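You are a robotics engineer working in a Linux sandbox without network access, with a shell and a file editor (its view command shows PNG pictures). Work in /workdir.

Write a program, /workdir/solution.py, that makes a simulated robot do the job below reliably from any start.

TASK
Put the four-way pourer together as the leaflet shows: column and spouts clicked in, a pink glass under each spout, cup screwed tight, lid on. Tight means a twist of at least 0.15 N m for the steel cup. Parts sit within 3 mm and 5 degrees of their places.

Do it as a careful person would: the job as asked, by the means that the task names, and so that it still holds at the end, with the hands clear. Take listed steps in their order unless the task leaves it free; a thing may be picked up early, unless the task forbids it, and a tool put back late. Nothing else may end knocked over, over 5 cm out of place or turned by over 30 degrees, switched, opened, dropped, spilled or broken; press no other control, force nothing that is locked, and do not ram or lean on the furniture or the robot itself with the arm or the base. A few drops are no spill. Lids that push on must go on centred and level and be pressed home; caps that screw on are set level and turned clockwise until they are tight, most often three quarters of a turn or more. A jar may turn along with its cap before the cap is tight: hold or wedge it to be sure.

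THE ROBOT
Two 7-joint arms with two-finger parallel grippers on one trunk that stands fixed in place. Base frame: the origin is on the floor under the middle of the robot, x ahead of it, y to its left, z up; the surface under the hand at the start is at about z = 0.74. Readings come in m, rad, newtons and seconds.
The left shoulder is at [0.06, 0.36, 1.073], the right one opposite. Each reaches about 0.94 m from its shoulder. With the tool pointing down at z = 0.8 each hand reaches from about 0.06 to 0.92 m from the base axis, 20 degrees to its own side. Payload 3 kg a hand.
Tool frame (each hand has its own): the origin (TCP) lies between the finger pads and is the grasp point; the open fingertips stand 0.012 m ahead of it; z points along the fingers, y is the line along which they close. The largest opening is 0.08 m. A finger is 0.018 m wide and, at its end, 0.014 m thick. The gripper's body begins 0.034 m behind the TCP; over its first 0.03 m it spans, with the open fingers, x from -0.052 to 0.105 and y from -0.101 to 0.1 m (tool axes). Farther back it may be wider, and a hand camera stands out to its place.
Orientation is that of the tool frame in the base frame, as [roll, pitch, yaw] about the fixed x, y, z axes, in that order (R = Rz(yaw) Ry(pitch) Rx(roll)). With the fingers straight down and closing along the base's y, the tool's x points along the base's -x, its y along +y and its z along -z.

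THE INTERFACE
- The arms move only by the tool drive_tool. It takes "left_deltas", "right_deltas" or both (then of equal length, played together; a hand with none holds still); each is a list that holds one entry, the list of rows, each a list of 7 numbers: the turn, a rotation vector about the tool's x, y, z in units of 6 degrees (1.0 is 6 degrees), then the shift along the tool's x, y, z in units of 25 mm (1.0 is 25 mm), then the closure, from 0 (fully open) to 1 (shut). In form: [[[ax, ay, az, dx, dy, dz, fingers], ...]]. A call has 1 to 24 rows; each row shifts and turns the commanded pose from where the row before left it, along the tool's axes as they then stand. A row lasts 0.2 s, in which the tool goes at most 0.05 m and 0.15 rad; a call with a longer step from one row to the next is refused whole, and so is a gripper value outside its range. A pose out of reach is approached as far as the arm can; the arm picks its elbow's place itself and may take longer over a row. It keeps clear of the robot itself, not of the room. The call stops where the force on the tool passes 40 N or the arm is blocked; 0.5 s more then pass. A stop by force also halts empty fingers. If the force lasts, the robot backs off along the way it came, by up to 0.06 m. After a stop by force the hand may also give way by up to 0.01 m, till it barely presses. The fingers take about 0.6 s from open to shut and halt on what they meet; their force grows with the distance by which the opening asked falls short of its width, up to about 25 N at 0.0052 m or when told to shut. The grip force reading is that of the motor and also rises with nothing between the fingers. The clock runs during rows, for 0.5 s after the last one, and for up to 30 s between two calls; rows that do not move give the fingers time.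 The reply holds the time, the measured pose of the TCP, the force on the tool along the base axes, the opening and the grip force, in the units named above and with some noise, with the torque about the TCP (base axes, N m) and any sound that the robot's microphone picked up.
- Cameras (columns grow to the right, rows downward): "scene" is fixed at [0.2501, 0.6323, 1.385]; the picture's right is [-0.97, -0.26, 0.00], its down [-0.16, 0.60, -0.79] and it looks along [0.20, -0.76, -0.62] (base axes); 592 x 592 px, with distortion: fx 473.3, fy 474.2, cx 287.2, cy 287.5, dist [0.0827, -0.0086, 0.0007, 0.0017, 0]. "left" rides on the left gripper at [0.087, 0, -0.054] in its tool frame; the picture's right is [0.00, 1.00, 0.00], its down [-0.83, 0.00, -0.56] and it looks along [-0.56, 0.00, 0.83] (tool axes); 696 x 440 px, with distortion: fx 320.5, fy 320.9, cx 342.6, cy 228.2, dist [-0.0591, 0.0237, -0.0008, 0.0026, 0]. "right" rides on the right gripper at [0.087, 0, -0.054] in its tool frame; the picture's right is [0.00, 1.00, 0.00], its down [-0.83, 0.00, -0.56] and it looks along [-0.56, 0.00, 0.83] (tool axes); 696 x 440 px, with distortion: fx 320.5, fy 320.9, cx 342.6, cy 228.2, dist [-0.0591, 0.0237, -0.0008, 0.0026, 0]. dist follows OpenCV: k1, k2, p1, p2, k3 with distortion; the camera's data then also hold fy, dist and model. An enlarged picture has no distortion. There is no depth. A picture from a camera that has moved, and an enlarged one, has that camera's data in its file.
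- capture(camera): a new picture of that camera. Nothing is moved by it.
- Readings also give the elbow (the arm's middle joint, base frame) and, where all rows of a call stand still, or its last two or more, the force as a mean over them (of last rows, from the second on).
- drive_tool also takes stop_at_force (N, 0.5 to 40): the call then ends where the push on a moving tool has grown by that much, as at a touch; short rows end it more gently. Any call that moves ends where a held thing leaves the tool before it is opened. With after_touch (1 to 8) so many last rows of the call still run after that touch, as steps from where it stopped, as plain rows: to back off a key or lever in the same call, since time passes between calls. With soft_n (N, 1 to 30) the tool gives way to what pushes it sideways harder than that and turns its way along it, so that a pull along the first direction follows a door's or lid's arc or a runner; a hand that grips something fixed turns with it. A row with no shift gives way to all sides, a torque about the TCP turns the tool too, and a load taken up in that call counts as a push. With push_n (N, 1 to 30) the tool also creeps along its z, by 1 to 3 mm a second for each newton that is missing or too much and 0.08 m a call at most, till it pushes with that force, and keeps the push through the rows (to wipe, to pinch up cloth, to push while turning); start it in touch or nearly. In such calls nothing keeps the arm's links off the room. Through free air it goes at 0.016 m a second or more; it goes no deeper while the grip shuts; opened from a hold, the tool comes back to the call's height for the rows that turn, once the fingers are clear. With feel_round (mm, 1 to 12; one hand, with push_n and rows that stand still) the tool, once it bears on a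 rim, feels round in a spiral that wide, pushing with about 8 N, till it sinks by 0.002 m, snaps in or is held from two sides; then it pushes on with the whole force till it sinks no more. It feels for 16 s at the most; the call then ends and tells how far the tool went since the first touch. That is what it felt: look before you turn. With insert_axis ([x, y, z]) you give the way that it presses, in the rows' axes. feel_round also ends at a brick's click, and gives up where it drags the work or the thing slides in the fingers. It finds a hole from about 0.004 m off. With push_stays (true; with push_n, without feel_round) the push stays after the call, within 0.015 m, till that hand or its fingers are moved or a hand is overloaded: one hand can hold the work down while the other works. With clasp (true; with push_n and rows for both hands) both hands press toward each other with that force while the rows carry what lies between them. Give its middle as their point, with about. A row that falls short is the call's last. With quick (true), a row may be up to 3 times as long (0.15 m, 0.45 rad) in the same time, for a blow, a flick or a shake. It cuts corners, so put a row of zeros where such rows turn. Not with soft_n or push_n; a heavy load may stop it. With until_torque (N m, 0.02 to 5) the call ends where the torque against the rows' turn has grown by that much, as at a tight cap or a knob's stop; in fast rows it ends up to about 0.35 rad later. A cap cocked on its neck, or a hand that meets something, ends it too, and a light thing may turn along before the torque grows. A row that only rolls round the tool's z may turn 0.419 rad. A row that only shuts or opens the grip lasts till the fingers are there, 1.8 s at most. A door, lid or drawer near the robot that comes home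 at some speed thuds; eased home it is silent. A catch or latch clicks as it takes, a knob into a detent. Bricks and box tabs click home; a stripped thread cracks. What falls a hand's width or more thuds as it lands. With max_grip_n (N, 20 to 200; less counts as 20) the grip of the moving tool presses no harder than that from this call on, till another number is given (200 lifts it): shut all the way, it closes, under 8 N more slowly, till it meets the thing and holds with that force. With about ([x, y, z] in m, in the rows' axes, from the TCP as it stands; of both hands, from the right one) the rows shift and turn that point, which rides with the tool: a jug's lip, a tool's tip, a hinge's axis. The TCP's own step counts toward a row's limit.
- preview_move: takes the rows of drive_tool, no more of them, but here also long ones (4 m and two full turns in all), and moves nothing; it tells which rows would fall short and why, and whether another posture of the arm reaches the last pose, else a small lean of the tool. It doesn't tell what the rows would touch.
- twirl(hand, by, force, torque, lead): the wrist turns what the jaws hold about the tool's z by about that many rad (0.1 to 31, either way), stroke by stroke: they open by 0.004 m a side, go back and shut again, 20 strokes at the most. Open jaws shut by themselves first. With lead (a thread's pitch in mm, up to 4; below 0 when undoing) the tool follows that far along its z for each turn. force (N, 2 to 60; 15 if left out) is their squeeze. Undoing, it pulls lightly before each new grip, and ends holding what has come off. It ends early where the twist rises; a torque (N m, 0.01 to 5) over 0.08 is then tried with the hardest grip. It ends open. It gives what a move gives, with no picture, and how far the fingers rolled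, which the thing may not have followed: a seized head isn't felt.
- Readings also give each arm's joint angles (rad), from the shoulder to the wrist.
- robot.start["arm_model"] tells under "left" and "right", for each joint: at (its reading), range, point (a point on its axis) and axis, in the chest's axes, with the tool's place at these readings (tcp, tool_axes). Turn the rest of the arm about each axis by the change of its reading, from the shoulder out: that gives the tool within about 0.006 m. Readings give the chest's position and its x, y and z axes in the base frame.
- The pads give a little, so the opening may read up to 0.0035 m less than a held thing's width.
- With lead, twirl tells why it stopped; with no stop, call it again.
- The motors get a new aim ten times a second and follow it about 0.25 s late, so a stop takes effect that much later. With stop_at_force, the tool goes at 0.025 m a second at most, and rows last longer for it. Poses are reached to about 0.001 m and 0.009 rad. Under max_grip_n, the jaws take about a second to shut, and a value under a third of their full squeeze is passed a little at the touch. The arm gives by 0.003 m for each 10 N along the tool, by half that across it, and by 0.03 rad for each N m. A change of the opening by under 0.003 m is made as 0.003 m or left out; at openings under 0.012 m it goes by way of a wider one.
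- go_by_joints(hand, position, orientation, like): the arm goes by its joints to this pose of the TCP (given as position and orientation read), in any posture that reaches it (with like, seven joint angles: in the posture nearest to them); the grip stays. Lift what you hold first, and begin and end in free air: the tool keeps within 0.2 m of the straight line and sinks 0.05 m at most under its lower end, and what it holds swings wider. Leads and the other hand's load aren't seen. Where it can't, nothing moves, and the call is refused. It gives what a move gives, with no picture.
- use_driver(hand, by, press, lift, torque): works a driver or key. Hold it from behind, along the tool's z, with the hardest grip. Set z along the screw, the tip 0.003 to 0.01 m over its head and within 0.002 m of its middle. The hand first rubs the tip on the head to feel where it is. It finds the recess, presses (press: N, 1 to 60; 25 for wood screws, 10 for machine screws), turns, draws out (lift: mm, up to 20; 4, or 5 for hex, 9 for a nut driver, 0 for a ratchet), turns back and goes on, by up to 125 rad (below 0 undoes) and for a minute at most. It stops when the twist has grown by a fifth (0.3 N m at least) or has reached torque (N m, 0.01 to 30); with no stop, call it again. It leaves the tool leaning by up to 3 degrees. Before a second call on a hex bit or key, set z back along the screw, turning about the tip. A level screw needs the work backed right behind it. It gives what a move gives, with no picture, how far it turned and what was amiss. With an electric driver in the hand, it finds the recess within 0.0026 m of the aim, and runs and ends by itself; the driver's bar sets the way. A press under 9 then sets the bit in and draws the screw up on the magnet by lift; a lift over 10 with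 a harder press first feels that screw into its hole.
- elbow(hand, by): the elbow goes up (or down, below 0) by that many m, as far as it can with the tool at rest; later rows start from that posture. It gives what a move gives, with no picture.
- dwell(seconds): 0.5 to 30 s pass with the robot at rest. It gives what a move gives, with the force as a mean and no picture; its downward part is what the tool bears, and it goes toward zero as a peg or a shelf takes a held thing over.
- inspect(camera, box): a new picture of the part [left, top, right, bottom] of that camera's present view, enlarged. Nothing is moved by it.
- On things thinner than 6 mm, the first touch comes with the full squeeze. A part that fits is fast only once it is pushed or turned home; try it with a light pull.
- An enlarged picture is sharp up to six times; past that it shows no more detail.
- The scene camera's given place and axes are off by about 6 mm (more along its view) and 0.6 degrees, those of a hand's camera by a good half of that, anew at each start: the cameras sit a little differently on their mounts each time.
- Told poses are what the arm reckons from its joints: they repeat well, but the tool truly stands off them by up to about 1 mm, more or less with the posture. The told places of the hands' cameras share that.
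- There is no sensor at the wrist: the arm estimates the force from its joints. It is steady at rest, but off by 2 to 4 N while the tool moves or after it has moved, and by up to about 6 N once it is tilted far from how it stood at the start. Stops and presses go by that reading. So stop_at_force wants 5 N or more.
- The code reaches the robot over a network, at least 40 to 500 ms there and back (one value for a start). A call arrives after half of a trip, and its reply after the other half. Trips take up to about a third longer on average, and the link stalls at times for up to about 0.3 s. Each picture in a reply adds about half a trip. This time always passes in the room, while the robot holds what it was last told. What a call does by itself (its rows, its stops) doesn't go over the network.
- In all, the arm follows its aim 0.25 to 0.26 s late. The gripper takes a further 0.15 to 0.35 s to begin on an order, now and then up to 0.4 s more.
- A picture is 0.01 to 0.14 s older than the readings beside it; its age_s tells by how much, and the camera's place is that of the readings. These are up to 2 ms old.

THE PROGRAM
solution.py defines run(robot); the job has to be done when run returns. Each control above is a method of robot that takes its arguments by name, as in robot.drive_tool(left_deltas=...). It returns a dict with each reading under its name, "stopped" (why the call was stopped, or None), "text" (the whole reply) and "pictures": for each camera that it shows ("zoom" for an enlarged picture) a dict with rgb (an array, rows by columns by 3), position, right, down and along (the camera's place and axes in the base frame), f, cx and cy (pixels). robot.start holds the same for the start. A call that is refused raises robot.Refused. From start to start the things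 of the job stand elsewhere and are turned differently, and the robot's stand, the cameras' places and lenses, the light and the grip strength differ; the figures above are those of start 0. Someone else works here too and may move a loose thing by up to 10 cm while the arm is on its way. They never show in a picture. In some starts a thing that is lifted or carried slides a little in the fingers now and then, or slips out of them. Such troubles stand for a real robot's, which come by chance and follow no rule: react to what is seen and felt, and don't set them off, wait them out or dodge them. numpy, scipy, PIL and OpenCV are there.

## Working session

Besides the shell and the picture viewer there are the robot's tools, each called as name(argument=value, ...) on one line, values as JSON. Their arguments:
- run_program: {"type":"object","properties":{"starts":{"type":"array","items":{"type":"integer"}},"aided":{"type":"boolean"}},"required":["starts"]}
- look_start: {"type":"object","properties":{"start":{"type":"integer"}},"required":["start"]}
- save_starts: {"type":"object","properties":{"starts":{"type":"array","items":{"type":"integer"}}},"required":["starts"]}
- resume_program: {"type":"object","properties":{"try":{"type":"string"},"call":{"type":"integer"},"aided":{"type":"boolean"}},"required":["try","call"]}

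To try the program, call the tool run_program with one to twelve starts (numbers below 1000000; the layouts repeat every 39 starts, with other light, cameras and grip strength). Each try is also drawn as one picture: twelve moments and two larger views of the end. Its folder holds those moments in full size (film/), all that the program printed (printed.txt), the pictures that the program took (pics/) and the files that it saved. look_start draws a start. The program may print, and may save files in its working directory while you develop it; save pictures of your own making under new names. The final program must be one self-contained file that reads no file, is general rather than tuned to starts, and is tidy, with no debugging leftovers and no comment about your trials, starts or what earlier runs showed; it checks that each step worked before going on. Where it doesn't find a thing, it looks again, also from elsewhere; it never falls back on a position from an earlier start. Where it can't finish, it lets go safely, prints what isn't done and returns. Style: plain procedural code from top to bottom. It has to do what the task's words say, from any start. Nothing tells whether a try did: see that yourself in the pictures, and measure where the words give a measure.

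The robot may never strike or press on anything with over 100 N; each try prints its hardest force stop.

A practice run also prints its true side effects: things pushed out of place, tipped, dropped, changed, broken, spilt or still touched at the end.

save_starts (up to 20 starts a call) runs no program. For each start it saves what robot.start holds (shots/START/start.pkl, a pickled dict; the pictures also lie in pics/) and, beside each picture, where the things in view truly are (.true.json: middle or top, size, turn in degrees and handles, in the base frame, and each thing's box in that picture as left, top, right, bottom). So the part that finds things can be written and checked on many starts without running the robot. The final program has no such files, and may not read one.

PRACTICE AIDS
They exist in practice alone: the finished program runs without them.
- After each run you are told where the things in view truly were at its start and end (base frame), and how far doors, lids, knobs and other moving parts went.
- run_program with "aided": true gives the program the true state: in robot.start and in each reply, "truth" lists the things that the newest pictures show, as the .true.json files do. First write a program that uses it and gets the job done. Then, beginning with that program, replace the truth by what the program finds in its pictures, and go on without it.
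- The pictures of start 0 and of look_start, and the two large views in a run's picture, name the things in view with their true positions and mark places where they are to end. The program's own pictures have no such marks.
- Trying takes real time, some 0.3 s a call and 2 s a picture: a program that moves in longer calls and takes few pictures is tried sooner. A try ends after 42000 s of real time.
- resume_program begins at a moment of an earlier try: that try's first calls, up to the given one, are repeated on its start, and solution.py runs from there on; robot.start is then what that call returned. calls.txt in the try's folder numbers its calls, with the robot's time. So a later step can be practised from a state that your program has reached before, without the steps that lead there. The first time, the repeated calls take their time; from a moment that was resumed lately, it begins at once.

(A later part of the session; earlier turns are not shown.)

```bash
cd /workdir/dev; cat src/40_edges* src/45_look*
```

```text
# ---------------------------------------------------------------- fitting shapes to pictures

def make_view(picture, camera, screens=()):
    """A picture with its camera's pose, its edge tensor and the things that stand before the lens."""
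    tone = cv2.GaussianBlur(np.sqrt(np.asarray(picture["rgb"], np.float32) + 4), (0, 0), 0.9)
    grey = tone.mean(axis=2, keepdims=True)
    tone = grey + 2 * cv2.GaussianBlur(tone - grey, (0, 0), 1.0)
    across = cv2.Scharr(tone, cv2.CV_32F, 1, 0, scale=1 / 32)
    down = cv2.Scharr(tone, cv2.CV_32F, 0, 1, scale=1 / 32)
    tensor = np.dstack([(across * across + down * down).mean(axis=2),
                        (across * across - down * down).mean(axis=2),
                        (2 * across * down).mean(axis=2)])
    return {"rgb": np.asarray(picture["rgb"]), "tensor": tensor, "camera": camera, "screens": list(screens),
            "faint": 6 * float(np.median(tensor[..., 0])) + 0.03 ** 2,
            "focal": np.array([picture["f"], picture.get("fy", picture["f"])]),
            "centre": np.array([picture["cx"], picture["cy"]]) - PIXEL_MIDDLE,
            "lens": np.array(picture.get("dist", np.zeros(5)), float)}


def project(view, points):
    """Pixels and depths of base-frame points, and whether they fall in the picture."""
    local = apply(inv(view["camera"]), points)
    depth = np.maximum(local[..., 2], 1e-3)
    x, y = local[..., 0] / depth, local[..., 1] / depth
    k1, k2, p1, p2, k3 = view["lens"]
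    r2 = np.minimum(x * x + y * y, 3.0)
    gain = 1 + r2 * (k1 + r2 * (k2 + r2 * k3))
    bent = np.stack([x * gain + 2 * p1 * x * y + p2 * (r2 + 2 * x * x),
                     y * gain + 2 * p2 * x * y + p1 * (r2 + 2 * y * y)], axis=-1)
    pixels = bent * view["focal"] + view["centre"]
    size = np.array(view["rgb"].shape[1::-1])
    shown = (pixels > 2).all(axis=-1) & (pixels < size - 3).all(axis=-1) & (r2 < 3.0) & (depth > 0.01)
    return pixels, depth, shown


def sample(image, pixels):
    """The image at a two-dimensional array of pixels."""
    return cv2.remap(image, pixels.astype(np.float32), None, cv2.INTER_LINEAR)


def hidden_by(form, pose, points, eye, grow):
    """Which points the solids, grown by so much, hide from the eye."""
    back = inv(pose)
    start = apply(back, points)
    ray = apply(back, eye) - start + 1e-12
    hidden = np.zeros(len(points), bool)
    if norm(np.cross(form["middle"] - start, unit(ray)), axis=1).min(initial=9) > form["radius"] + grow:
        return hidden
    for solid in form["solids"]:
        cuts = np.array([solid["low"] - grow - start, solid["high"] + grow - start]) / ray
        enter = np.maximum(cuts.min(axis=0).max(axis=1), 0)
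        leave = np.minimum(cuts.max(axis=0).min(axis=1), 1)
        hit = enter < leave
        if "radii" in solid and hit.any():
            slope = np.diff(solid["radii"])[0] / (solid["high"][2] - solid["low"][2])
            radius = solid["radii"][0] + grow + slope * (start[:, 2] - solid["low"][2])
            a = (ray[:, :2] ** 2).sum(axis=1) - (slope * ray[:, 2]) ** 2
            b = (ray[:, :2] * start[:, :2]).sum(axis=1) - radius * slope * ray[:, 2]
            c = (start[:, :2] ** 2).sum(axis=1) - radius ** 2
            at = np.array([enter, leave, np.clip(-b / (a + 1e-15), enter, leave)])
            hit &= (a * at * at + 2 * b * at + c).min(axis=0) < 0
        hidden |= hit
    return hidden


def outline(form, eye):
    """The wires' samples together with the flanks of the round solids, as seen from the eye."""
    points, ways = [form["points"]], [form["ways"]]
    for solid in form["solids"]:
        if "radii" not in solid:
            continue
        bottom, top = solid["low"][2], solid["high"][2]
        at_eye = solid["radii"][0] + np.diff(solid["radii"])[0] * (eye[2] - bottom) / (top - bottom)
        if abs(at_eye) >= norm(eye[:2]):
            continue
        count = max(1, int((top - bottom) / form["spacing"]))
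        for side in (-1, 1):
            angle = np.arctan2(eye[1], eye[0]) + side * np.arccos(at_eye / norm(eye[:2]))
            ends = np.c_[np.outer(solid["radii"], [np.cos(angle), np.sin(angle)]), [bottom, top]]
            points.append(ends[0] + np.outer((np.arange(count) + 0.5) / count, ends[1] - ends[0]))
            ways.append(np.tile(unit(ends[1] - ends[0]), (count, 1)))
    return np.vstack(points), np.vstack(ways)


def edge_profiles(form, pose, view, reach, screens):
    """The picture's edge strength across each visible edge sample, out to reach (m) on both sides."""
    eye = view["camera"][:3, 3]
    points, ways = outline(form, apply(inv(pose), eye))
    points, ways = apply(pose, points), ways @ pose[:3, :3].T
    keep = project(view, points)[2] & (norm(np.cross(ways, unit(points - eye)), axis=1) > 0.3)
    points, ways = points[keep], ways[keep]
    keep = np.ones(len(points), bool) if form["clear"] else ~hidden_by(form, pose, points, eye, -0.2 * MM)
    for other, place in list(screens) + view["screens"]:
        if not other["clear"]:
            keep &= ~hidden_by(other, place, points + 4 * MM * unit(eye - points), eye, 0.8 * MM)
    points, ways = points[keep], ways[keep]
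    if len(points) < 6:
        return None
    pixels, depth, _ = project(view, points)
    along = unit(project(view, points + 1e-4 * ways)[0] - pixels)
    normal = along[:, ::-1] * [-1, 1]
    pull = np.stack([((project(view, points + 1e-4 * axis)[0] - pixels) * normal).sum(axis=1) / 1e-4
                     for axis in np.eye(3)], axis=1)
    scale = view["focal"][0] / np.median(depth)
    half = int(np.ceil(reach * scale)) + 2
    offsets = np.arange(-half, half + 0.1, 0.5)
    track = pixels[:, None] + offsets[:, None] * normal[:, None]
    stride = np.clip(0.3 * form["spacing"] * scale, 0.7, 2.0)
    tensor = np.mean([sample(view["tensor"], track + k * stride * along[:, None]) for k in (-1, 0, 1)], axis=0)
    double = np.c_[normal[:, 0] ** 2 - normal[:, 1] ** 2, 2 * normal[:, 0] * normal[:, 1]]
    aligned = (tensor[..., 1:] * double[:, None]).sum(axis=2)
    strength = gaussian_filter1d(np.sqrt(np.maximum(tensor[..., 0] + aligned, 0) / 2), 1.0, axis=1)
    credit = np.maximum(aligned, 0) / (tensor[..., 0] + view["faint"])
    before, here, after = strength[:, :-2], strength[:, 1:-1], strength[:, 2:]
    is_peak = (here > before) & (here >= after)
    between = np.where(is_peak, 0.25 * (before - after) / np.minimum(before - 2 * here + after, -1e-9), 0)
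    return {"slopes": np.c_[np.cross(points - pose[:3, 3], pull), pull], "scale": scale, "half": half,
            "peak_at": offsets[1:-1] + between, "credit": credit[:, 1:-1] * is_peak,
            "strength": here * is_peak, "pixels": pixels, "normal": normal}


def best_jump(profiles, freedom, reach):
    """The step, within reach and the freedom given, that lays most samples on edges."""
    slopes = np.vstack([p["slopes"] / p["scale"] for p in profiles]) @ freedom
    span = np.minimum(2.5, 0.8 * reach / (np.abs(slopes).max(axis=0) + 1e-9))
    trials = np.random.default_rng(0).uniform(-1, 1, (900, len(span))) * span
    trials[:300] *= np.linspace(0, 1, 300)[:, None]
    total = np.zeros(len(trials))
    for p in profiles:
        width = max(1.0, 0.12 * reach * p["scale"])
        smooth = gaussian_filter1d(maximum_filter1d(p["credit"], 2 * int(1.5 * width) + 1, axis=1), 1.5 * width, axis=1)
        smooth = np.pad(smooth, ((0, 0), (1, 1)))
        index = np.clip(np.rint(2 * (trials @ (p["slopes"] @ freedom).T + p["half"])), 0, 4 * p["half"])
        total += smooth[np.arange(len(smooth)), index.astype(int)].sum(axis=1)
    return freedom @ trials[np.argmax(total / len(slopes) - 0.004 * (trials ** 2).sum(axis=1))]


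def matches(profile, step, tolerance):
    """For each sample after the step: how far off its likeliest edge is (pixels), and its weight."""
    miss = profile["peak_at"] - (profile["slopes"] @ step)[:, None]
    weight = profile["credit"] * np.exp(-0.5 * (miss / max(0.8, tolerance * profile["scale"])) ** 2)
    rows, best = np.arange(len(miss)), (weight * np.sqrt(profile["strength"])).argmax(axis=1)
    return miss[rows, best], weight[rows, best]


def fit(form, guess, views, freedom, reach, screens=(), tolerance=0.2 * MM):
    """Lay a shape on the edges in the views. The columns of freedom are the likely steps from the guess.

    Returns the pose and the share of its visible edges that the pictures bear out.
    """
    pose, share = guess, 0.0
    undo = np.linalg.pinv(freedom)
    while True:
        last = reach <= 4 * tolerance
        profiles = [edge_profiles(form, pose, view, reach, screens) for view in views]
        profiles = [p for p in profiles if p]
        if not profiles:
            return pose, 0.0
        step = np.zeros(6) if reach < 1.5 * MM or last else best_jump(profiles, freedom, reach)
        so_far = undo @ step_between(guess, pose)
        slack = max(tolerance, 0.15 * reach)
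        for _ in range(5):
            stiffness, drive, weights = np.eye(len(so_far)), -so_far - undo @ step, []
            for p in profiles:
                miss, weight = matches(p, step, slack)
                weights.append(weight)
                slopes = p["slopes"] @ freedom
                weighed = slopes.T * weight / (3 * max(0.8, slack * p["scale"]) ** 2)
                stiffness += weighed @ slopes
                drive += weighed @ miss
            step = step + freedom @ np.linalg.solve(stiffness, drive)
            share = float(np.concatenate(weights).sum() / max(sum(map(len, weights)), 40))
        pose = nudged(pose, step)
        if last:
            return pose, share
        reach *= 0.45


def leeway(turns, shifts, pose=np.eye(4), lever=np.zeros(3)):
    """Likely steps for fit(): turns (degrees) and shifts (mm) along the axes of a pose.

    The lever runs from the pivot of the turns to the shape's origin.
    """
    sizes = np.r_[np.radians(turns), MM * np.array(shifts)]
    steps = np.kron(np.eye(2), pose[:3, :3])
    steps[3:, :3] = np.cross(pose[:3, :3].T, lever).T
    return (steps * sizes)[:, sizes > 0]


# ---------------------------------------------------------------- looking

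def look(job, hand, focus=None):
    """A picture from a hand's camera: the whole view, or enlarged to hold the focus points."""
    tool = tool_pose(job, hand)
    camera = tool @ job["mount"][hand]
    if focus is None:
        picture = job["robot"].capture(camera=hand)["pictures"][hand]
    else:
        whole = dict(job["optics"][hand], camera=camera)
        size = np.array(whole["rgb"].shape[1::-1])
        pixels = np.clip(project(whole, focus)[0], 0, size)
        extent = size * np.clip((np.ptp(pixels, axis=0) / size).max(), 0.25, 0.8)
        corner = np.clip((pixels.min(axis=0) + pixels.max(axis=0) - extent) / 2, 0, size - extent)
        window = [int(value) for value in np.r_[corner, corner + extent]]
        picture = job["robot"].inspect(camera=hand, box=window)["pictures"]["zoom"]
    held = screens_of(thing for thing in job["things"] if thing["hand"] == hand)
    fingers = finger_shape(job["reading"][hand + "_width"]), tool
    return dict(make_view(picture, camera, [fingers] + held), hand=hand, tool=tool)


def remounted(job, views):
    """The views, with their cameras where these are now known to sit."""
    return [dict(view, camera=view["tool"] @ job["mount"][view["hand"]]) for view in views]


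def around(points, margin):
    """The points, each spread out by a margin: a focus for look()."""
    return (np.atleast_2d(points)[:, None] + margin * np.r_[np.eye(3), -np.eye(3)]).reshape(-1, 3)


def points_of(thing):
    return apply(thing["pose"], outline(SHAPES[thing["kind"]], np.ones(3))[0])


def middle_of(thing):
    return apply(thing["pose"], SHAPES[thing["kind"]]["middle"])


def core_of(thing):
    """The middle of a thing's bulkiest solid."""
    solid = SHAPES[thing["kind"]]["solids"][BULK.get(thing["kind"], 0)]
    return apply(thing["pose"], (solid["low"] + solid["high"]) / 2)


def of_kind(things, kind):
    return [thing for thing in things if thing["kind"] == kind]


def the(job, kind):
    return of_kind(job["things"], kind)[0]


def screens_of(things):
    return [(SHAPES[thing["kind"]], thing["pose"]) for thing in things if thing["kind"] != "table"]


def viewing_pose(job, hand, point, distance, yaw, slant):
    """The tool pose whose camera looks at a point, so many degrees off straight down."""
    camera = shift(*point) @ turn("z", yaw) @ turn("y", -slant) @ DOWN @ turn("z", 90) @ shift(z=-distance)
    return camera @ inv(job["mount"][hand])


def out_of_sight(job, hand, tools, points, things):
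    """For each tool pose, whether one of the things stands between its camera and the point."""
    eyes = (tools @ job["mount"][hand])[:, :3, 3]
    beads = (points + [0, 0, 6 * MM] + unit(eyes - points) * np.geomspace(0.008, 0.16, 16)[:, None, None]).swapaxes(0, 1)
    opaque = [thing for thing in things if not SHAPES[thing["kind"]]["clear"]]
    return gaps(np.dstack([beads, np.zeros(beads.shape[:2])]), opaque).min(axis=0) < 2 * MM


def go_and_look(job, point, distance, focus=None):
    """A list with a view of a point from above, by the hand that gets there best; empty if none does."""
    things, slants, choices = obstacles(job), np.repeat([0, 12, 24, 36], 12), []
    for hand in HANDS:
        tools = np.array([viewing_pose(job, hand, point, distance, 30 * i, slant) for i, slant in enumerate(slants)])
        costs = rate_poses(job, hand, tools, FULL_OPENING, things, 30 * MM) + slants / 30 \
            + 2 * out_of_sight(job, hand, tools, point, things) + 2 * bool(held_by(job, hand)) \
            + abs(point[1] - CROSSING[hand][1, 3]) + 0.3 * (apart(job["aim"][hand], WAITING[hand]) < 5 * MM)
        choices.append((costs.min(), hand, tools[costs.argmin()]))
    cost, hand, tool = min(choices)
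    if np.isinf(cost):
        return []
    call_up(job, hand)
    travel(job, hand, tool)
    return [look(job, hand, focus)]


def refit(job, thing, views, narrow, wide):
    """Fit a thing close to where it is thought to be, unless it fits clearly better farther off."""
    form, screens = (HELD_SHAPES if thing["hand"] else SHAPES)[thing["kind"]], screens_of(obstacles(job, thing))
    near = fit(form, thing["pose"], views, narrow, 5 * MM, screens)
    far = max((fit(form, thing["pose"], views, wide, reach * MM, screens) for reach in (14, 32)), key=lambda found: found[1])
    log("    refit", thing["kind"], near[1], st(thing["pose"], far[0]), far[1]) if differ(near[0], far[0]) or far[1] > near[1] + 0.04 else 0
    return far if far[1] > near[1] + 0.1 else near


def move_pourer(job, change):
    for thing in job["things"]:
        if "foot" in (thing["kind"], thing["home"]):
            thing["pose"] = change @ thing["pose"]


def sight(job, base, views):
    """The pose of what a part is to go on, from close views."""
    if base["kind"] == "rack":
        pose, share = fit(SHAPES["rack"], base["pose"], views, leeway((0, 0, 0), (0.5, 0.5, 0.5)), 3 * MM,
                          screens_of(obstacles(job, base)))
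        log("  seen", base["kind"], st(base["pose"], pose), share)
        return pose if share > SEEN else base["pose"]
    spin = 1.5 if base["kind"] in ("foot", "cross") else 0
    pose, share = refit(job, base, views, leeway((0, 0, spin), (2, 2, 1)), leeway((0, 0, 3 * spin), (8, 8, 1)))
    log("  seen", base["kind"], st(base["pose"], pose), share, told(job, base, pose))
    if share < GLIMPSED:
        job["foot_known"] = False
        raise RuntimeError("the %s isn't where it was" % base["kind"])
    move_pourer(job, pose @ inv(base["pose"]))
    return pose


def look_round(job, hand, thing):
    """Five views of a thing by one hand, from sides as unlike as can be."""
    call_up(job, hand)
    tools = np.array([viewing_pose(job, hand, middle_of(thing), 0.28, yaw, slant)
                      for yaw in range(0, 360, 15) for slant in (5, 25, 40)])
    costs = rate_poses(job, hand, tools, FULL_OPENING, obstacles(job), 30 * MM)
    tools = tools[costs < max(1.0, np.sort(costs)[15])]
    if len(tools) < 5:
        raise RuntimeError("the %s hand can't get round the %s" % (hand, thing["kind"]))
    chosen, views = [0], []
    while len(chosen) < 5:
        chosen.append(norm(tools[:, None, :3, :3] - tools[chosen, :3, :3], axis=(2, 3)).min(axis=1).argmax())
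    for tool in tools[chosen][np.argsort(solve_arm(job, hand, tools[chosen])[0][:, 6])]:
        travel(job, hand, tool)
        views.append(look(job, hand, around(points_of(thing), 20 * MM)))
    return views


def mount_misfit(steps, guess, sightings):
    """How badly (mm) a camera's place on its mount and a thing's pose agree with the sightings."""
    mount, pose = CAMERA_MOUNT @ nudged(np.eye(4), steps[:6]), nudged(guess, steps[6:])
    errors = [step_between(pose, tool @ mount @ seen) * [0.15, 0.15, 0.2, 1, 1, 1] for tool, seen in sightings]
    return np.ravel(errors + [0.06 * steps[:6]]) / MM


def calibrate(job, hand, thing, views):
    """Find how a hand's camera sits on its mount, from the way one thing looks from several sides."""
    guess, steps = thing["pose"], np.zeros(12)
    for reach in (32, 24, 12):
        fits = [fit(SHAPES[thing["kind"]], nudged(guess, steps[6:]), [view], leeway((1, 1, 1.5), (reach / 3, reach / 3, 5)),
                    reach * MM, screens_of(obstacles(job, thing))) for view in remounted(job, views)]
        enough = max(SEEN, 0.72 * max(share for _, share in fits))
        sightings = [(view["tool"], inv(view["camera"]) @ pose)
                     for view, (pose, share) in zip(remounted(job, views), fits) if share > enough]
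        result = least_squares(mount_misfit, steps, loss="soft_l1", f_scale=0.5, args=(guess, sightings))
        steps = result.x
        job["mount"][hand] = CAMERA_MOUNT @ nudged(np.eye(4), steps[:6])
        log("mount", hand, np.array([f[1] for f in fits]), np.degrees(steps[:3]), steps[3:6] / MM, result.fun.std(), np.abs(result.fun).max())
    if len(sightings) < 4 or np.abs(result.fun).max() > 2.5:
        job["mount"][hand] = CAMERA_MOUNT
        raise RuntimeError("the views of the %s disagree" % thing["kind"])
    thing["pose"] = levelled(nudged(guess, steps[6:]))


def levelled(pose):
    return shift(*pose[:3, 3]) @ turn("z", heading_of(pose[:3, 0]))
```

```bash
cd /workdir/dev; cat src/50_find* src/55_stock*
```

```text
# ---------------------------------------------------------------- searching the pictures

def resting(kind, tilt):
    """How a thing lies at a tilt on a level top, with its middle over the origin."""
    pose = turn("y", tilt)
    if kind in FURNITURE:
        return pose
    lowest = min(apply(pose, hull_of(solid))[:, 2].min() for solid in SHAPES[kind]["solids"])
    return shift(-apply(pose, SHAPES[kind]["middle"])[0], 0, -lowest) @ pose


def pixels_of(view, points):
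    return np.rint(np.clip(project(view, points)[0], -9000, 9000)).astype(np.int32)


def covered(view, screens, grow):
    """The pixels that the screens, grown by so much, take up in a view."""
    mask = np.zeros(view["rgb"].shape[:2], np.uint8)
    for form, pose in screens:
        for solid in form["solids"]:
            cv2.fillConvexPoly(mask, cv2.convexHull(pixels_of(view, apply(pose, hull_of(solid, grow)))), 1)
    return mask > 0


def bare_top(view, things):
    """The pixels in which a view shows the table's top, if that is known, and none of the things."""
    mask = np.ones(view["rgb"].shape[:2], np.uint8)
    for table in of_kind(things, "table"):
        mask = cv2.fillPoly(0 * mask, [pixels_of(view, apply(table["pose"], 0.99 * SHAPES["table"]["points"]))], 1)
    return (mask > 0) & ~covered(view, view["screens"] + screens_of(things), 2.5 * MM)


def tints(view, bare):
    """A view's colours as logarithms, less those of the bare top."""
    light = np.log(cv2.GaussianBlur(view["rgb"].astype(np.float32), (0, 0), 2) + 8)
    return light - (np.median(light[bare], axis=0) if bare.any() else 0)


def pinkness(views, glasses, things):
    """For each glass, how much redder it looks than the table round it."""
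    sums, weights = np.zeros((2, len(glasses)))
    for view in views:
        top = bare_top(view, [thing for thing in things if not SHAPES[thing["kind"]]["clear"]])
        bare = bare_top(view, things + glasses)
        red = tints(view, bare) @ [1, -1, 0]
        for i, glass in enumerate(glasses):
            inside = top & covered(view, screens_of([glass]), -3 * MM)
            outside = bare & covered(view, screens_of([glass]), 35 * MM)
            if min(inside.sum(), outside.sum()) > 100:
                sums[i] += inside.sum() * (np.median(red[inside]) - 0.5 * np.median(red[outside]))
                weights[i] += inside.sum()
    return sums / np.maximum(weights, 1)


def make_chart(views, low, high, cell, things):
    """A grid over a level top, and what each view shows beside the known things: edges and dark or steely spots."""
    layers = []
    for view in views:
        bare = bare_top(view, things)
        tint = tints(view, bare)
        dark = cv2.morphologyEx(tint.max(axis=2), cv2.MORPH_BLACKHAT, np.ones((31, 31)))
        spots = np.clip(dark / 0.7 + tint @ [-2, -2, 4], 0, 1)
        normals = view["tensor"][..., 1:] / (view["tensor"][..., :1] + 2 * view["faint"])
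        layers.append((np.dstack([normals, spots, bare]) * bare[..., None]).astype(np.float32))
    size = 4 * np.ceil((np.array(high[:2]) - low[:2]) / cell / 4).astype(int)
    return {"views": views, "layers": layers, "corner": np.array(low), "size": size, "cell": cell, "plans": {}}


def plan_at(chart, height):
    """The chart's layers, laid on a level plane and averaged. Edge normals come as doubled angles."""
    if height not in chart["plans"]:
        rows, columns = chart["size"]
        x, y = (np.mgrid[:rows:4, :columns:4] + 1.5) * chart["cell"]
        points = np.dstack([x, y, np.full_like(x, height)]) + chart["corner"]
        total = np.zeros((4, rows, columns), np.float32)
        for view, layers in zip(chart["views"], chart["layers"]):
            pixels = project(view, points)[0]
            ahead = unit(project(view, points + [MM, 0, 0])[0] - pixels)
            fine = cv2.resize(np.dstack([pixels, ahead]).astype(np.float32), (columns, rows))
            seen = sample(layers, fine[..., :2])
            normals = (seen[..., 0] - 1j * seen[..., 1]) * (fine[..., 2] + 1j * fine[..., 3]) ** 2
            total += [normals.real, normals.imag, seen[..., 2], seen[..., 3]]
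        chart["plans"][height] = [cv2.GaussianBlur(part / (total[3] + 0.3), (0, 0), 0.6) for part in total[:3]]
    return chart["plans"][height]


def likely_poses(chart, kind, rest, headings, count):
    """The poses, turned and shifted from a rest pose, at which a shape agrees best with the chart."""
    form, eye, cell = SHAPES[kind], np.array([0, 0, 3.0]), chart["cell"]
    points, ways = outline(form, apply(inv(rest), eye))
    points, ways = apply(rest, points), ways @ rest[:3, :3].T
    keep = np.flatnonzero((np.abs(ways[:, 2]) < 0.9) & ~hidden_by(form, rest, points, eye, -0.2 * MM))
    keep = keep[::len(keep) // 90 + 1]
    normals = -(unit(ways[keep, :2]) @ [1, 1j]) ** 2 / len(keep)
    marks = [(point, normal, 0) for point, normal in zip(points[keep], normals)]
    if kind in BULK:
        bulk = apply(rest, hull_of(form["solids"][BULK[kind]]))
        marks += [(point, 0, 0.3 / len(bulk)) for point in (bulk + bulk.mean(axis=0)) / 2]
    margin, (rows, columns) = int(norm(points, axis=1).max() / cell) + 2, chart["size"]
    scores = np.zeros((len(headings), rows, columns), np.float32)
    for point, normal, spot in marks:
        plan = [np.pad(part, margin) for part in plan_at(chart, round(point[2] / cell / 3) * 3 * cell)]
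        for score, spin in zip(scores, np.exp(1j * np.radians(headings))):
            at = np.round(spin * complex(*point[:2]) / cell) + margin * (1 + 1j)
            for part, weight in zip(plan, ((normal * spin ** 2).real, (normal * spin ** 2).imag, spot)):
                if weight:
                    cv2.scaleAdd(part[int(at.real):, int(at.imag):][:rows, :columns], weight, score, score)
    peaks = np.argwhere((scores == maximum_filter(scores, (3, 7, 7), mode="wrap")) & (scores > 0.1))
    peaks = peaks[np.argsort(-scores[tuple(peaks.T)])[:count]]
    return [(shift(*chart["corner"] + cell * np.array([i, j, 0])) @ turn("z", headings[h]) @ rest, scores[h, i, j])
            for h, i, j in peaks]




# ---------------------------------------------------------------- taking stock

OVERVIEW = {"left": [(0.5, 0.2), (0.66, 0.05)], "right": [(0.5, -0.3), (0.68, -0.22)]}
TOUR = [(-0.21, 0.29), (0.05, 0.29), (0.05, 0), (-0.21, 0), (-0.21, -0.27), (0.08, -0.27)]
# The ways that parts come to rest, likeliest first: kind, tilt, and the step of the headings to try (degrees).
RESTS = [("cross", 0, 2.5), ("lid", 0, 360), ("glass", 0, 360), ("cup", 73, 8), ("cup", 0, 360), ("spout", 91, 15),
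         ("cup", 90, 8), ("glass", 87, 8), ("column", 90, 4), ("column", 0, 15), ("spout", 180, 360)]
PINK = 0.018


def new_thing(kind, pose, home=None):
    return {"kind": kind, "pose": pose, "home": home, "hand": None}


def wander(job):
    """A small offset of the viewpoints, another one after each trouble."""
    return 0.06 * np.sign(job["troubles"]) * turn("z", 137 * job["troubles"])[:3, 0]


def search(chart, kind, tilt, headings, count, things):
    """Likely things of a kind in a chart, best first, with their scores; none lies within another."""
    cell, found = chart["cell"], []
    freedom = leeway((0, 0, np.ptp(headings) / len(headings)), (cell / MM, cell / MM, 0))
    for guess, score in likely_poses(chart, kind, resting(kind, tilt), headings, count):
        thing = new_thing(kind, guess)
        if not overlaps(thing, things + found * (kind in WANTED)):
            thing["pose"], share = fit(SHAPES[kind], guess, chart["views"], freedom, 5 * (cell - MM),
                                       screens_of(things), cell - 1.3 * MM)
            found.append(dict(thing, score=score + share))
    log("search", kind, tilt, [round(100 * thing["score"]) for thing in found])
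    return sorted(found, key=lambda thing: -thing["score"])


def overlaps(thing, things):
    return gaps(np.r_[core_of(thing), 4 * MM][None, None], [t for t in things if t["kind"] != "table"]).min() < 0


def find_setting(views):
    """The table, the leaflet, the foot and the rack."""
    chart, things = make_chart(views, (0.1, -0.75, TABLE_TOP), (1.3, 0.5), 4 * MM, []), []
    for kind, tilt, headings in [("table", 0, np.arange(-6, 7)), ("leaflet", -60, np.arange(-36, 37, 1.5)),
                                 ("foot", 0, np.arange(0, 90, 3)), ("rack", 0, np.arange(-45, 46, 3))]:
        found = search(chart, kind, tilt, headings, 5, things)
        if not found or found[0]["score"] < 0.5:
            raise RuntimeError("the %s is not to be seen" % kind)
        things.append(found[0])
    return things


def survey(job):
    """Find the large things, and calibrate the cameras on the foot and the rack."""
    views = []
    for hand, spots in OVERVIEW.items():
        call_up(job, hand)
        for spot in spots:
            travel(job, hand, viewing_pose(job, hand, np.r_[spot, TABLE_TOP] + wander(job) / 2, 0.5, 0, 15))
            views.append(look(job, hand))
    job["things"] = find_setting(views)
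    for hand, kind in (("right", "foot"), ("left", "rack")):
        calibrate(job, hand, the(job, kind), look_round(job, hand, the(job, kind)))
    job["things"][:2] = find_setting(remounted(job, views))[:2]
    the(job, "table")["pose"][2, 3] = (the(job, "foot")["pose"][2, 3] + the(job, "rack")["pose"][2, 3]) / 2
    job["surveyed"] = True


def examine(job, thing, hand=None):
    """Look closely at a likely thing, settle which way it lies, and tell whether it is there."""
    form, core = SHAPES[thing["kind"]], core_of(thing)
    focus = around(core, form["radius"] + 20 * MM)
    views = [look(job, hand, focus)] if hand else go_and_look(job, core, 0.3, focus)
    spins = range(0, 360, 20) if 20 < tilt_of(thing["pose"]) < 160 else [0]
    fits = [fit(form, shift(*core) @ turn("z", spin) @ shift(*-core) @ thing["pose"], views,
                leeway((0, 0, 6), (4, 4, 0)), 14 * MM, screens_of(obstacles(job, thing)), 0.3 * MM) for spin in spins]
    log("examine", thing["kind"], core, st(thing["pose"], max(fits, key=lambda found: found[1])[0]), np.sort([f[1] for f in fits])[::-1][:5], told(job, thing, max(fits, key=lambda found: found[1])[0]))
    thing["pose"], share = max(fits, key=lambda found: found[1])
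    return share > SEEN


def missing(job, kind):
    return WANTED[kind] - len(of_kind(job["things"], kind))


def find_loose(job, views, kind, tilt, step, top):
    """Add the missing things of a kind that rest at a tilt on a top."""
    things = obstacles(job)
    corners = apply(top["pose"], hull_of(SHAPES[top["kind"]]["solids"][0]))
    low = np.r_[corners.min(axis=0)[:2] - 10 * MM, corners[:, 2].max()]
    masks = [thing for thing in things if thing is not top or top["kind"] == "table"]
    chart = make_chart(views, low, corners.max(axis=0), 2 * MM, masks if kind in BULK else of_kind(things, "leaflet"))
    found = search(chart, kind, tilt, np.arange(0, 360 if tilt else 90, step), 7 * WANTED[kind], things)
    if kind == "glass":
        found = [glass for glass in found if glass["score"] > 0.75]
        redness = pinkness(views, found, things)
        log("pink", np.sort(redness)[::-1] * 1000)
        for i in np.argsort(-redness):
            if redness[i] > PINK and missing(job, kind) and (tilt == 0 or examine(job, found[i])):
                job["things"].append(found[i])
            elif tilt == 0 and top["kind"] == "table":
                job["things"].append(dict(found[i], kind="spare"))
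        return
    for thing in found[:missing(job, kind) + 2]:
        if missing(job, kind) and thing["score"] > 0.5 and examine(job, thing) and not overlaps(thing, obstacles(job)):
            job["things"].append(thing)


def find_foot(job):
    """Look for the foot round where it was, and set the pourer there."""
    foot, reach = the(job, "foot"), np.array([0.24, 0.24, 0])
    middle = foot["pose"][:3, 3]
    views = sum((go_and_look(job, middle + wander(job) + [0, y, 0], 0.42) for y in (-0.07, 0.07)), [])
    chart = make_chart(views, middle - reach, middle + reach, 2 * MM, of_kind(job["things"], "leaflet"))
    found = search(chart, "foot", 0, heading_of(foot["pose"][:, 0]) + np.arange(-44, 46, 2), 3, [])
    if not found or found[0]["score"] < 0.6:
        raise RuntimeError("the foot is not to be seen")
    log("foot", st(foot["pose"], found[0]["pose"]))
    move_pourer(job, found[0]["pose"] @ inv(foot["pose"]))
    job["foot_known"] = True


def take_stock(job):
    """Look the table over and find every part that isn't held or built in."""
    table, _, foot, rack = job["things"][:4]
    views = sum((go_and_look(job, apply(table["pose"], np.r_[spot, 0]) + wander(job), 0.37) for spot in TOUR), [])
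    job["things"][4:] = [thing for thing in job["things"][4:] if thing["hand"] or thing["home"] == "foot"]
    for kind in WANTED:
        for place in rack_places(job, kind) + seats_for(job, kind):
            thing = new_thing(kind, place["pose"], None if place["home"] == "foot" and kind in FASTENED else place["home"])
            share = fit(SHAPES[kind], place["pose"], views, leeway((0, 0, 0), (1, 1, 1)), 3 * MM,
                        screens_of(obstacles(job)), 0.7 * MM)[1]
            log("nest", kind, share)
            if missing(job, kind) and share > 0.25 and examine(job, thing):
                job["things"].append(thing)
    for top in (table, foot, rack):
        for kind, tilt, step in RESTS:
            if missing(job, kind) or (kind, tilt) == ("glass", 0) and top is table:
                find_loose(job, views, kind, tilt, step, top)
    lacking = [kind for kind in WANTED if missing(job, kind)]
    if lacking:
        raise RuntimeError("not found: " + ", ".join(lacking))
```

```bash
cd /workdir/dev; cat src/60_plan* devhead.py devtail.py; cat edit.py L
```

```text
# ---------------------------------------------------------------- choosing places and grips

# For each part: what it sits on, where (mm), how far above that it first meets it (mm), and how far the grip may lean.
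SEATS = {"column": ("foot", [(0, 0, 22.3)], 20, 12),
         "glass": ("foot", [(x, y, 14) for x, y in OUTLETS], 8, 45),
         "cross": ("column", [(0, 0, 88)], 23, 12),
         "cup": ("cross", [(0, 0, 12)], 11, 3),
         "spout": ("cross", [(x, y, -7) for x, y in OUTLETS], 19, 25),
         "lid": ("cup", [(0, 0, 62)], 8, 12)}
RACKED = {"column": [(30, 0, 5.5)], "spout": [(x, y, 6.5) for x, y in RACK_HOLES]}
GIRTH = {"column": 24, "glass": 44.5, "cross": 26, "cup": 56, "spout": 18, "lid": 15.5}
SPREAD = 12 * MM
CARRY_COST = 3


def next_kind(job):
    """The kind of part that the leaflet asks for next."""
    built = [thing["kind"] for thing in job["things"] if thing["home"] == "foot"]
    return next((kind for kind, count in WANTED.items() if built.count(kind) < count), None)


def places_on(job, kind, mover, base_kind, spots, entry, lean, home):
    """The places for a kind of part on a base, but for those that another part than the mover has."""
    base = the(job, base_kind)
    poses = [base["pose"] @ shift(*MM * np.array(spot)) for spot in spots]
    return [{"pose": pose, "base": base, "entry": entry * MM, "lean": lean, "home": home} for pose in poses
            if all(norm((other["pose"] - pose)[:, 3]) > 15 * MM for other in of_kind(obstacles(job, mover), kind))]


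def seats_for(job, kind, mover=None):
    return places_on(job, kind, mover, *SEATS[kind], "foot") if kind == next_kind(job) else []


def rack_places(job, kind, mover=None):
    return places_on(job, kind, mover, "rack", RACKED.get(kind, []), 19, 180, "rack")


def table_places(job, thing, tilt):
    """Places to rest a thing at a tilt, on the emptiest spots of the table that the arms reach well."""
    table, kind = the(job, "table"), thing["kind"]
    spots = apply(table["pose"], np.mgrid[-0.29:0.1:0.02, -0.39:0.4:0.02, :1].reshape(3, -1).T)
    others = np.vstack([points_of(other)[::4] for other in obstacles(job, table, thing)])
    room = np.minimum(norm(spots[:, None, :2] - others[:, :2], axis=2).min(axis=1), 0.16)
    merit = np.where(room > SHAPES[kind]["radius"] + 15 * MM, room - 0.1 * norm(spots[:, :2] - [0.5, 0], axis=1), -1)
    headings = range(0, 360, 30) if tilt else [0] if kind in ROUND else [0, 30, 60]
    places = []
    while merit.max() > -1 and len(places) < 6 * len(headings):
        spot = spots[merit.argmax()]
        merit[norm(spots - spot, axis=1) < 0.11] = -1
        places += [{"pose": shift(*spot) @ turn("z", heading) @ resting(kind, tilt), "base": table, "entry": 0,
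                    "lean": 180, "home": None} for heading in headings]
    return places


def grips_for(kind):
    """The ways to hold a part: the tool's pose in the part's frame, the width between the fingers, and a cost."""
    grips = []
    for lean in np.unique(np.outer([-1, 1], [0, 10, 20, 30, 45, 60, 75, 90, 105])).tolist():
        slant = abs(lean)
        spots = {"column": [(0, 80, 0)], "glass": [(0, 54 - slant / 8, 0)], "cup": [(0, 58 - slant / 10, 0)],
                 "cross": [(x, 15.5 + slant / 20, cost) for x, cost in ((28, 0), (-28, 0.5), (44, 2)) if slant <= 30],
                 "spout": [(7.5 * np.sign(lean) * (slant >= 30), 35.5 if slant <= 60 else 28, 0)],
                 "lid": [(0, 25.5 + slant / 20, 0)] * (slant <= 45)}[kind]
        grips += [{"tool": shift(x * MM, 0, z * MM) @ turn("y", lean) @ DOWN, "width": GIRTH[kind] * MM,
                   "doubt": 4 * MM, "cost": cost + slant / 40} for x, z, cost in spots]
    return grips


def rough_grips(thing):
    """Grips from above that close any way round, to fetch a part that lies in a tight spot."""
    grips, points = [], points_of(thing)
    for heading in range(0, 360, 5):
        for aside, lean in ((0, 0), (-2.5, 0), (2.5, 0), (-5, 0), (5, 0), (0, -20), (0, 20)):
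            tool = shift(*core_of(thing)) @ turn("z", heading) @ shift(aside * MM, 0, 7 * MM) @ turn("y", lean) @ DOWN
            local = apply(inv(tool), points)
            span = local[np.abs(local[:, 0]) < 13 * MM, 1]
            grips.append({"tool": inv(thing["pose"]) @ tool @ shift(y=(span.min() + span.max()) / 2),
                          "width": 4 * MM * round(np.ptp(span) / MM / 4), "doubt": np.ptp(span) - 6 * MM,
                          "cost": abs(aside) / 2 + abs(lean) / 10})
    return grips


def alike(kind, pose):
    """The poses in which a part looks just the same and has its y level."""
    if not 20 < tilt_of(pose) < 160:
        return np.array([pose @ turn("z", angle) for angle in np.arange(0, 360, 22.5 if kind in ROUND else 90)])
    angle = heading_of(pose[2, :2])
    angle = angle if kind in ROUND else 90 * round(angle / 90)
    return np.array([pose @ turn("z", angle), pose @ turn("z", angle + 180)])


def rate_holds(job, hand, thing, places, grips):
    """For each place and grip: the least cost of holding the thing there, and its pose for that."""
    things, form = obstacles(job, thing), SHAPES[thing["kind"]]
    options = [alike(thing["kind"], place["pose"]) for place in places]
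    holds = [(i, j, pose) for i, place in enumerate(places) for j, grip in enumerate(grips)
             if 180 - tilt_of(grip["tool"]) <= place["lean"] for pose in options[i] if pose[2] @ grip["tool"][:, 2] < -0.4]
    costs, poses = np.full((len(places), len(grips)), np.inf), np.zeros((len(places), len(grips), 4, 4))
    for width in {grips[j]["width"] for _, j, _ in holds}:
        some = [hold for hold in holds if grips[hold[1]]["width"] == width]
        tools = np.array([pose @ grips[j]["tool"] for _, j, pose in some])
        middles = np.array([apply(pose, form["middle"]) for _, _, pose in some])
        rated = rate_poses(job, hand, tools, width + SPREAD, things, 0.5 * MM, HOVER) \
            + 3 * out_of_sight(job, hand, shift(z=HOVER / 2) @ tools, middles, things)
        for (i, j, pose), cost in zip(some, rated):
            if cost < costs[i, j]:
                costs[i, j], poses[i, j] = cost, pose
    return costs, poses


def plan_carry(job, thing, grips, goals, stops=()):
    """The first carry of the cheapest way to one of the goals, with new grips at the stops; None if there is none."""
    if not goals:
        return None
    places = [{"pose": thing["pose"], "lean": 180}] + list(goals) + list(stops)
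    if thing["hand"]:
        grips = grips + [{"tool": inv(thing["in_hand"]), "width": thing["width"], "cost": 0}]
    ways, costs, poses = [], [], []
    for hand in HANDS:
        taking, taken = rate_holds(job, hand, thing, places[:1], grips)
        if thing["hand"]:
            taking[0] = [0 if hand == thing["hand"] and grip is grips[-1] else np.inf for grip in grips]
        useful = np.flatnonzero(np.isfinite(taking[0]) | bool(stops))
        putting, put = rate_holds(job, hand, thing, places[1:], [grips[j] for j in useful])
        ways += [(hand, grips[j]) for j in useful]
        costs.append(np.r_[taking[:, useful], putting] + [(grips[j]["cost"] + CARRY_COST) / 2 for j in useful])
        poses.append(np.r_[taken[:, useful], put])
    costs, poses = np.hstack(costs), np.hstack(poses)
    carries = (costs[:, None] + costs[None]).min(axis=2, initial=np.inf)
    to_go = np.full(len(places), np.inf)
    to_go[1:1 + len(goals)] = 0
    for _ in range(2):
        to_go[1:] = np.minimum(to_go, (carries + to_go).min(axis=1))[1:]
    best = (carries[0] + to_go).argmin()
    if np.isinf(carries[0, best] + to_go[best]):
        return None
    way = (costs[0] + costs[best]).argmin()
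    return {"cost": carries[0, best] + to_go[best], "thing": thing, "hand": ways[way][0], "grip": ways[way][1],
            "from": poses[0, way], "to": dict(places[best], pose=poses[best, way])}


def can_take(job, thing, grips):
    return any(np.isfinite(rate_holds(job, hand, thing, [dict(thing, lean=180)], grips)[0]).any() for hand in HANDS)


def plan_move(job, thing):
    """The next carry that gets a part to its seat, if that is due, or else stands it ready."""
    kind, grips, plan = thing["kind"], grips_for(thing["kind"]), None
    stops = table_places(job, thing, 91 if kind == "spout" else 0)
    goals = seats_for(job, kind, thing) or rack_places(job, kind, thing) or stops
    if thing["hand"] or can_take(job, thing, grips):
        plan = plan_carry(job, thing, grips, goals)
        if not plan or plan["cost"] > (16 if kind == "spout" else 10):
            plan = plan_carry(job, thing, grips, goals, stops + (table_places(job, thing, 73) if kind == "cup" else []))
    if not plan and kind == "spout" and not thing["hand"] and not thing["home"]:
        plan = plan_carry(job, thing, rough_grips(thing), stops)
    return plan


def choose_carry(job):
    """What to carry next. Lying parts are stood up early, while the pourer is low enough to reach them."""
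    due = next_kind(job)
    loose = [thing for thing in job["things"] if thing["kind"] in WANTED and thing["home"] != "foot"]
    held = [thing for thing in loose if thing["hand"]]
    lying = [thing for thing in loose if tilt_of(thing["pose"]) > 20 and due != "column"]
    for thing in held or sorted(lying, key=lambda t: apart(t["pose"], the(job, "foot")["pose"])) + of_kind(loose, due):
        plan = plan_move(job, thing)
        if plan:
            return plan
    for thing in sorted(loose, key=lambda t: min(apart(t["pose"], other["pose"]) for other in of_kind(loose, due))):
        if not held and thing["kind"] != due and not thing["home"]:
            plan = plan_move(job, thing)
            if plan and apart(plan["from"], plan["to"]["pose"]) > 0.08:
                return plan
    raise RuntimeError("there is no way to carry the %s" % (held[0]["kind"] if held else due))
import sys,time,pickle
np.set_printoptions(precision=2,suppress=True,linewidth=220)
_LOG={}
def log(*a):
    if 'f' not in _LOG: _LOG['f']=open('log.txt','w',buffering=1)
    r=_LOG.get('robot')
    print('[%d %.0f]'%((r.n,r.t) if r else (0,0)),*[round(float(x),3) if isinstance(x,(float,np.floating)) else x for x in a],file=_LOG['f'])
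def st(a,b):
    s=step_between(a,b); return np.r_[np.degrees(s[:3]),s[3:]*1000]
_KNOWN=('time','left_','right_','chest','left joints','right joints','taken')
class Rec:
    def __init__(s,robot):
        s._r=robot; s.start=robot.start; s.Refused=robot.Refused; s.n=0; s.t=0; s.truth=None; _LOG['robot']=s
        s.f=open('rec.pkl','wb'); s._put('start',{},robot.start)
    def _put(s,name,kw,r):
        r=dict(r); r['pictures']={k:{a:b for a,b in v.items() if a!='rgb'} for k,v in r.get('pictures',{}).items()}
        pickle.dump((name,kw,r),s.f); s.f.flush(); s.t=r.get('time',s.t); s.truth=r.get('truth',s.truth)
        x=[l for l in r['text'].split('\n') if l and not l.startswith(_KNOWN) and 'so far' not in l]
        if x and name!='inspect': log('   >',name,' | '.join(x))
    def __getattr__(s,name):
        def f(**kw):
            s.n+=1
            r=getattr(s._r,name)(**kw); s._put(name,kw,r); return r
        return f
def true_things(s):
    sys.path.insert(0,'/workdir/dev'); from lay import truth
    T=truth(s%39); out=[]
    add=lambda k,p,**kw: out.append(dict(kind=k,pose=p,hand=None,lost=False,seat=None,**kw))
    c=[t for t in T if t['name']=='square column'][0]['centre']
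    add('table',shift(c[0]+.19,c[1]-.27,.74)); add('rack',shift(c[0]-.03,c[1],.74))
    L=[t for t in T if t['name']=='pourer leaflet'] or [dict(centre=[c[0]+.393,c[1]-.09],yaw=-90)]
    add('leaflet',shift(*L[0]['centre'][:2],.743)@turn('z',L[0]['yaw']+90)@shift(-.0965)@turn('y',-62))
    for t in T:
        k={'pourer foot':'foot','red cross piece':'cross','pink shot glass':'glass','red lid':'lid','square column':'column','spout':'spout','steel cup':'cup'}.get(t['name'])
        if k: add(k,shift(*t['centre'])@turn('z',t['yaw'])@turn('y',t['tilt'])@shift(z=-t['size'][2]/2))
    return out
def one(job,k): return [t for t in job['things'] if t['kind']==k][0]
NAMES={'foot':'pourer foot','cross':'red cross piece','glass':'pink shot glass','lid':'red lid','column':'square column','spout':'spout','cup':'steel cup'}
def told(job,thing,pose):
    m=apply(pose,SHAPES[thing['kind']]['middle']); c=[t for t in job['robot'].truth or [] if t['name']==NAMES.get(thing['kind'])]
    if not c: return ''
    t=min(c,key=lambda t:norm(t['centre']-m)); return 'ERR %s tilt %d/%d'%(np.round((m-t['centre'])*1000,1),round(tilt_of(pose)),t['tilt'])
def checkpoint(job):
    r=job['robot']
    if RESUME and not _LOG.get('resumed'):
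        _LOG['resumed']=1; f=open('/workdir/runs/%s/jobs.pkl'%RESUME[0],'rb')
        while True:
            n,j=pickle.load(f)
            if n==RESUME[1]: break
        for k in ('arm_model',): r.start.setdefault(k,j['start'][k])
        j.pop('start'); job.update(j); job['reading']=r.start
        for v in job['optics'].values(): v['rgb']=np.zeros((440,696,3))
    if 'j' not in _LOG: _LOG['j']=open('jobs.pkl','wb')
    j={k:v for k,v in job.items() if k not in('robot','optics')}; j['start']={'arm_model':r.start['arm_model'],'chest axes':r.start['chest axes'],'chest position':r.start['chest position']}
    j['optics']={h:{k:x for k,x in v.items() if k not in('rgb','tensor')} for h,v in job['optics'].items()}
    pickle.dump((r.n,j),_LOG['j']); _LOG['j'].flush(); return '--- cpu %.0f'%time.process_time()
RESUME=None
_run=run
def run(robot):
    if RESUME: robot.start['pictures']=pickle.load(open('/workdir/shots/0/start.pkl','rb'))['pictures']; robot.start.setdefault('arm_model',pickle.load(open('/workdir/runs/%s/jobs.pkl'%RESUME[0],'rb'))[1]['start']['arm_model'])
    _run(Rec(robot))
import re
def sub(f,a,b):
    f='/workdir/dev/'+f; s=open(f).read(); assert s.count(a)==1,(f,a,s.count(a)); open(f,'w').write(s.replace(a,b))
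def func(f,name,new):
    f='/workdir/dev/'+f; s=open(f).read(); m=re.search(r'^def %s\(.*?(?=^\n\n|\Z)'%name,s,re.S|re.M); open(f,'w').write(s[:m.start()]+new.lstrip('\n')+s[m.end():])
#!/bin/bash
# L run-prefix pattern [width]
for d in /workdir/runs/$1*; do echo "== $(basename $d)"; grep -E "$2" $d/log.txt | sed -E 's/ +/ /g; s/\[ /[/g; s/ \]/]/g; s/; the commanded pose.*//; s/the force on the tool changed by as much as was asked/TOUCH/; s/ \((left|right) hand\)//; s/tool went since the first touch/went/' | cut -c1-${3:-170}; done
```

```bash
cd /workdir/dev; grep -n -A22 "PUT cup cross" ../runs/021_start2/log.txt | sed -E 's/ +/ /g' | cut -c1-330; grep -n -A28 "PUT lid" ../runs/021_start2/log.txt | sed -E 's/ +/ /g' | cut -c1-300
```

```text
190:[333 592] PUT cup cross tilt 0 [ 0.59 -0.08 0.86]
191-[339 598] inhand [-0. 0.02 -0. 0.16 -0.12 0.17] 0.747 ERR [-0.3 -0.6 0.4] tilt 0/0
192-[339 598] seen cross [ 0. 0. -0. 1.11 -0.66 -0.34] 0.703 ERR [-0.2 -1. 0.1] tilt 0/0
193-[341 602] > drive_tool stopped in row 7 (left hand): the force on the tool changed by as much as was asked; the commanded pose now lies on the row's line, as far along as the tool got
194-[341 602] down [-0.05 -0.15 0. -0.21 0.64 5.18] [-1.8, 1.0, 0.2]
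195-[342 670] > twirl fingers rolled: 20.001 | strokes: 7
196-[343 707] > twirl fingers rolled: 4.712 | strokes: 4 | stopped: the twist at the wrist rose to the torque asked for
197-[345 710] --- cpu 42
198-[345 710] PICK spout right 7.91 lean 10 tilt 10 0.018 [0.43 0.21 0.77] to cross
199-[349 719] examine spout [0.43 0.21 0.77] [ 0. 0. -0.06 0.56 -1.15 0. ] [0.68] ERR [ 0.1 -1. 0.7] tilt 0/0
200-[354 727] lifted 0.016 41.4
201-[354 727] --- cpu 42
202-[354 727] PUT spout cross tilt 10 [ 0.59 -0.14 0.84]
203-[360 734] inhand [ 0. 0.6 0. 0.12 -0.24 0.16] 0.628 ERR [ 0.7 -0.7 0.5] tilt 1/0
204-[360 734] seen cross [0. 0. 0.01 0.71 1.63 0.27] 0.718 ERR [0.5 0.6 0.4] tilt 0/0
205-[362 740] > drive_tool stopped in row 13 (right hand): the force on the tool changed by as much as was asked; the commanded pose now lies on the row's line, as far along as the tool got
206-[362 740] down [-0.08 -0. -0.07 -0.39 -0.93 1.25] [0.3, -2.1, 0.7]
207-[363 743] force [-1.0, -3.9, 14.1]
208-[365 748] force [-1.4, -1.5, 21.8]
209-[367 753] > drive_tool heard: snap
210-[367 753] force [-0.1, -0.2, 30.5]
211-[368 754] pressed [ 0.87 -0.82 -0.18 -0.08 -1.04 0.17] True
212-[370 757] --- cpu 43
267:[457 918] PUT lid cup tilt 0 [ 0.59 -0.08 0.92]
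268-[463 924] refit lid 0.522 [-0.01 0.01 -0. 0.33 0.18 -0.83] 0.563
269-[463 924] inhand [-0. 0.63 -0. 0.3 -0.07 0.44] 0.522 ERR [-0.4 -1. -0.9] tilt 1/0
270-[463 924] seen cup [0. 0. 0. 0.53 1.1 0.29] 0.787 ERR [-0.2 -1.1 0.3] tilt 0/0
271-[465 928] > drive_tool stopped in row 6 (right hand): the force on the tool changed by as much as was asked; the commanded pose now lies on the row's line, as far along as the tool got
272-[465 928] down [-0. 0.08 0.15 0.03 -0.23 5.5 ] [-1.5, -1.4, 2.9]
273-[466 946] > drive_tool the right tool went since the first touch: [-0.0006, 0.0003, -0.0045]
274-[466 946] force [0.8, -4.0, 6.7]
275-[467 947] felt [-0.15 -0.25 1.52 -0.32 0.2 0.6 ] [0.6, -2.0, -0.2]
276-[468 950] force [-1.2, -2.0, 15.1]
277-[470 955] force [-0.6, -2.7, 21.3]
278-[472 960] force [-2.9, -5.7, 30.4]
279-[474 964] force [-0.2, -2.9, 30.2]
280-[475 965] pressed [ 1.3 -1.47 1.8 0.92 0.77 -0.69] False
281-[478 968] examine lid [ 0.59 -0.08 0.93] [ 0. 0. 0.32 -0.69 -0.68 0. ] [0.58] ERR [-0.9 -1.8 0.1] tilt 0/0
```

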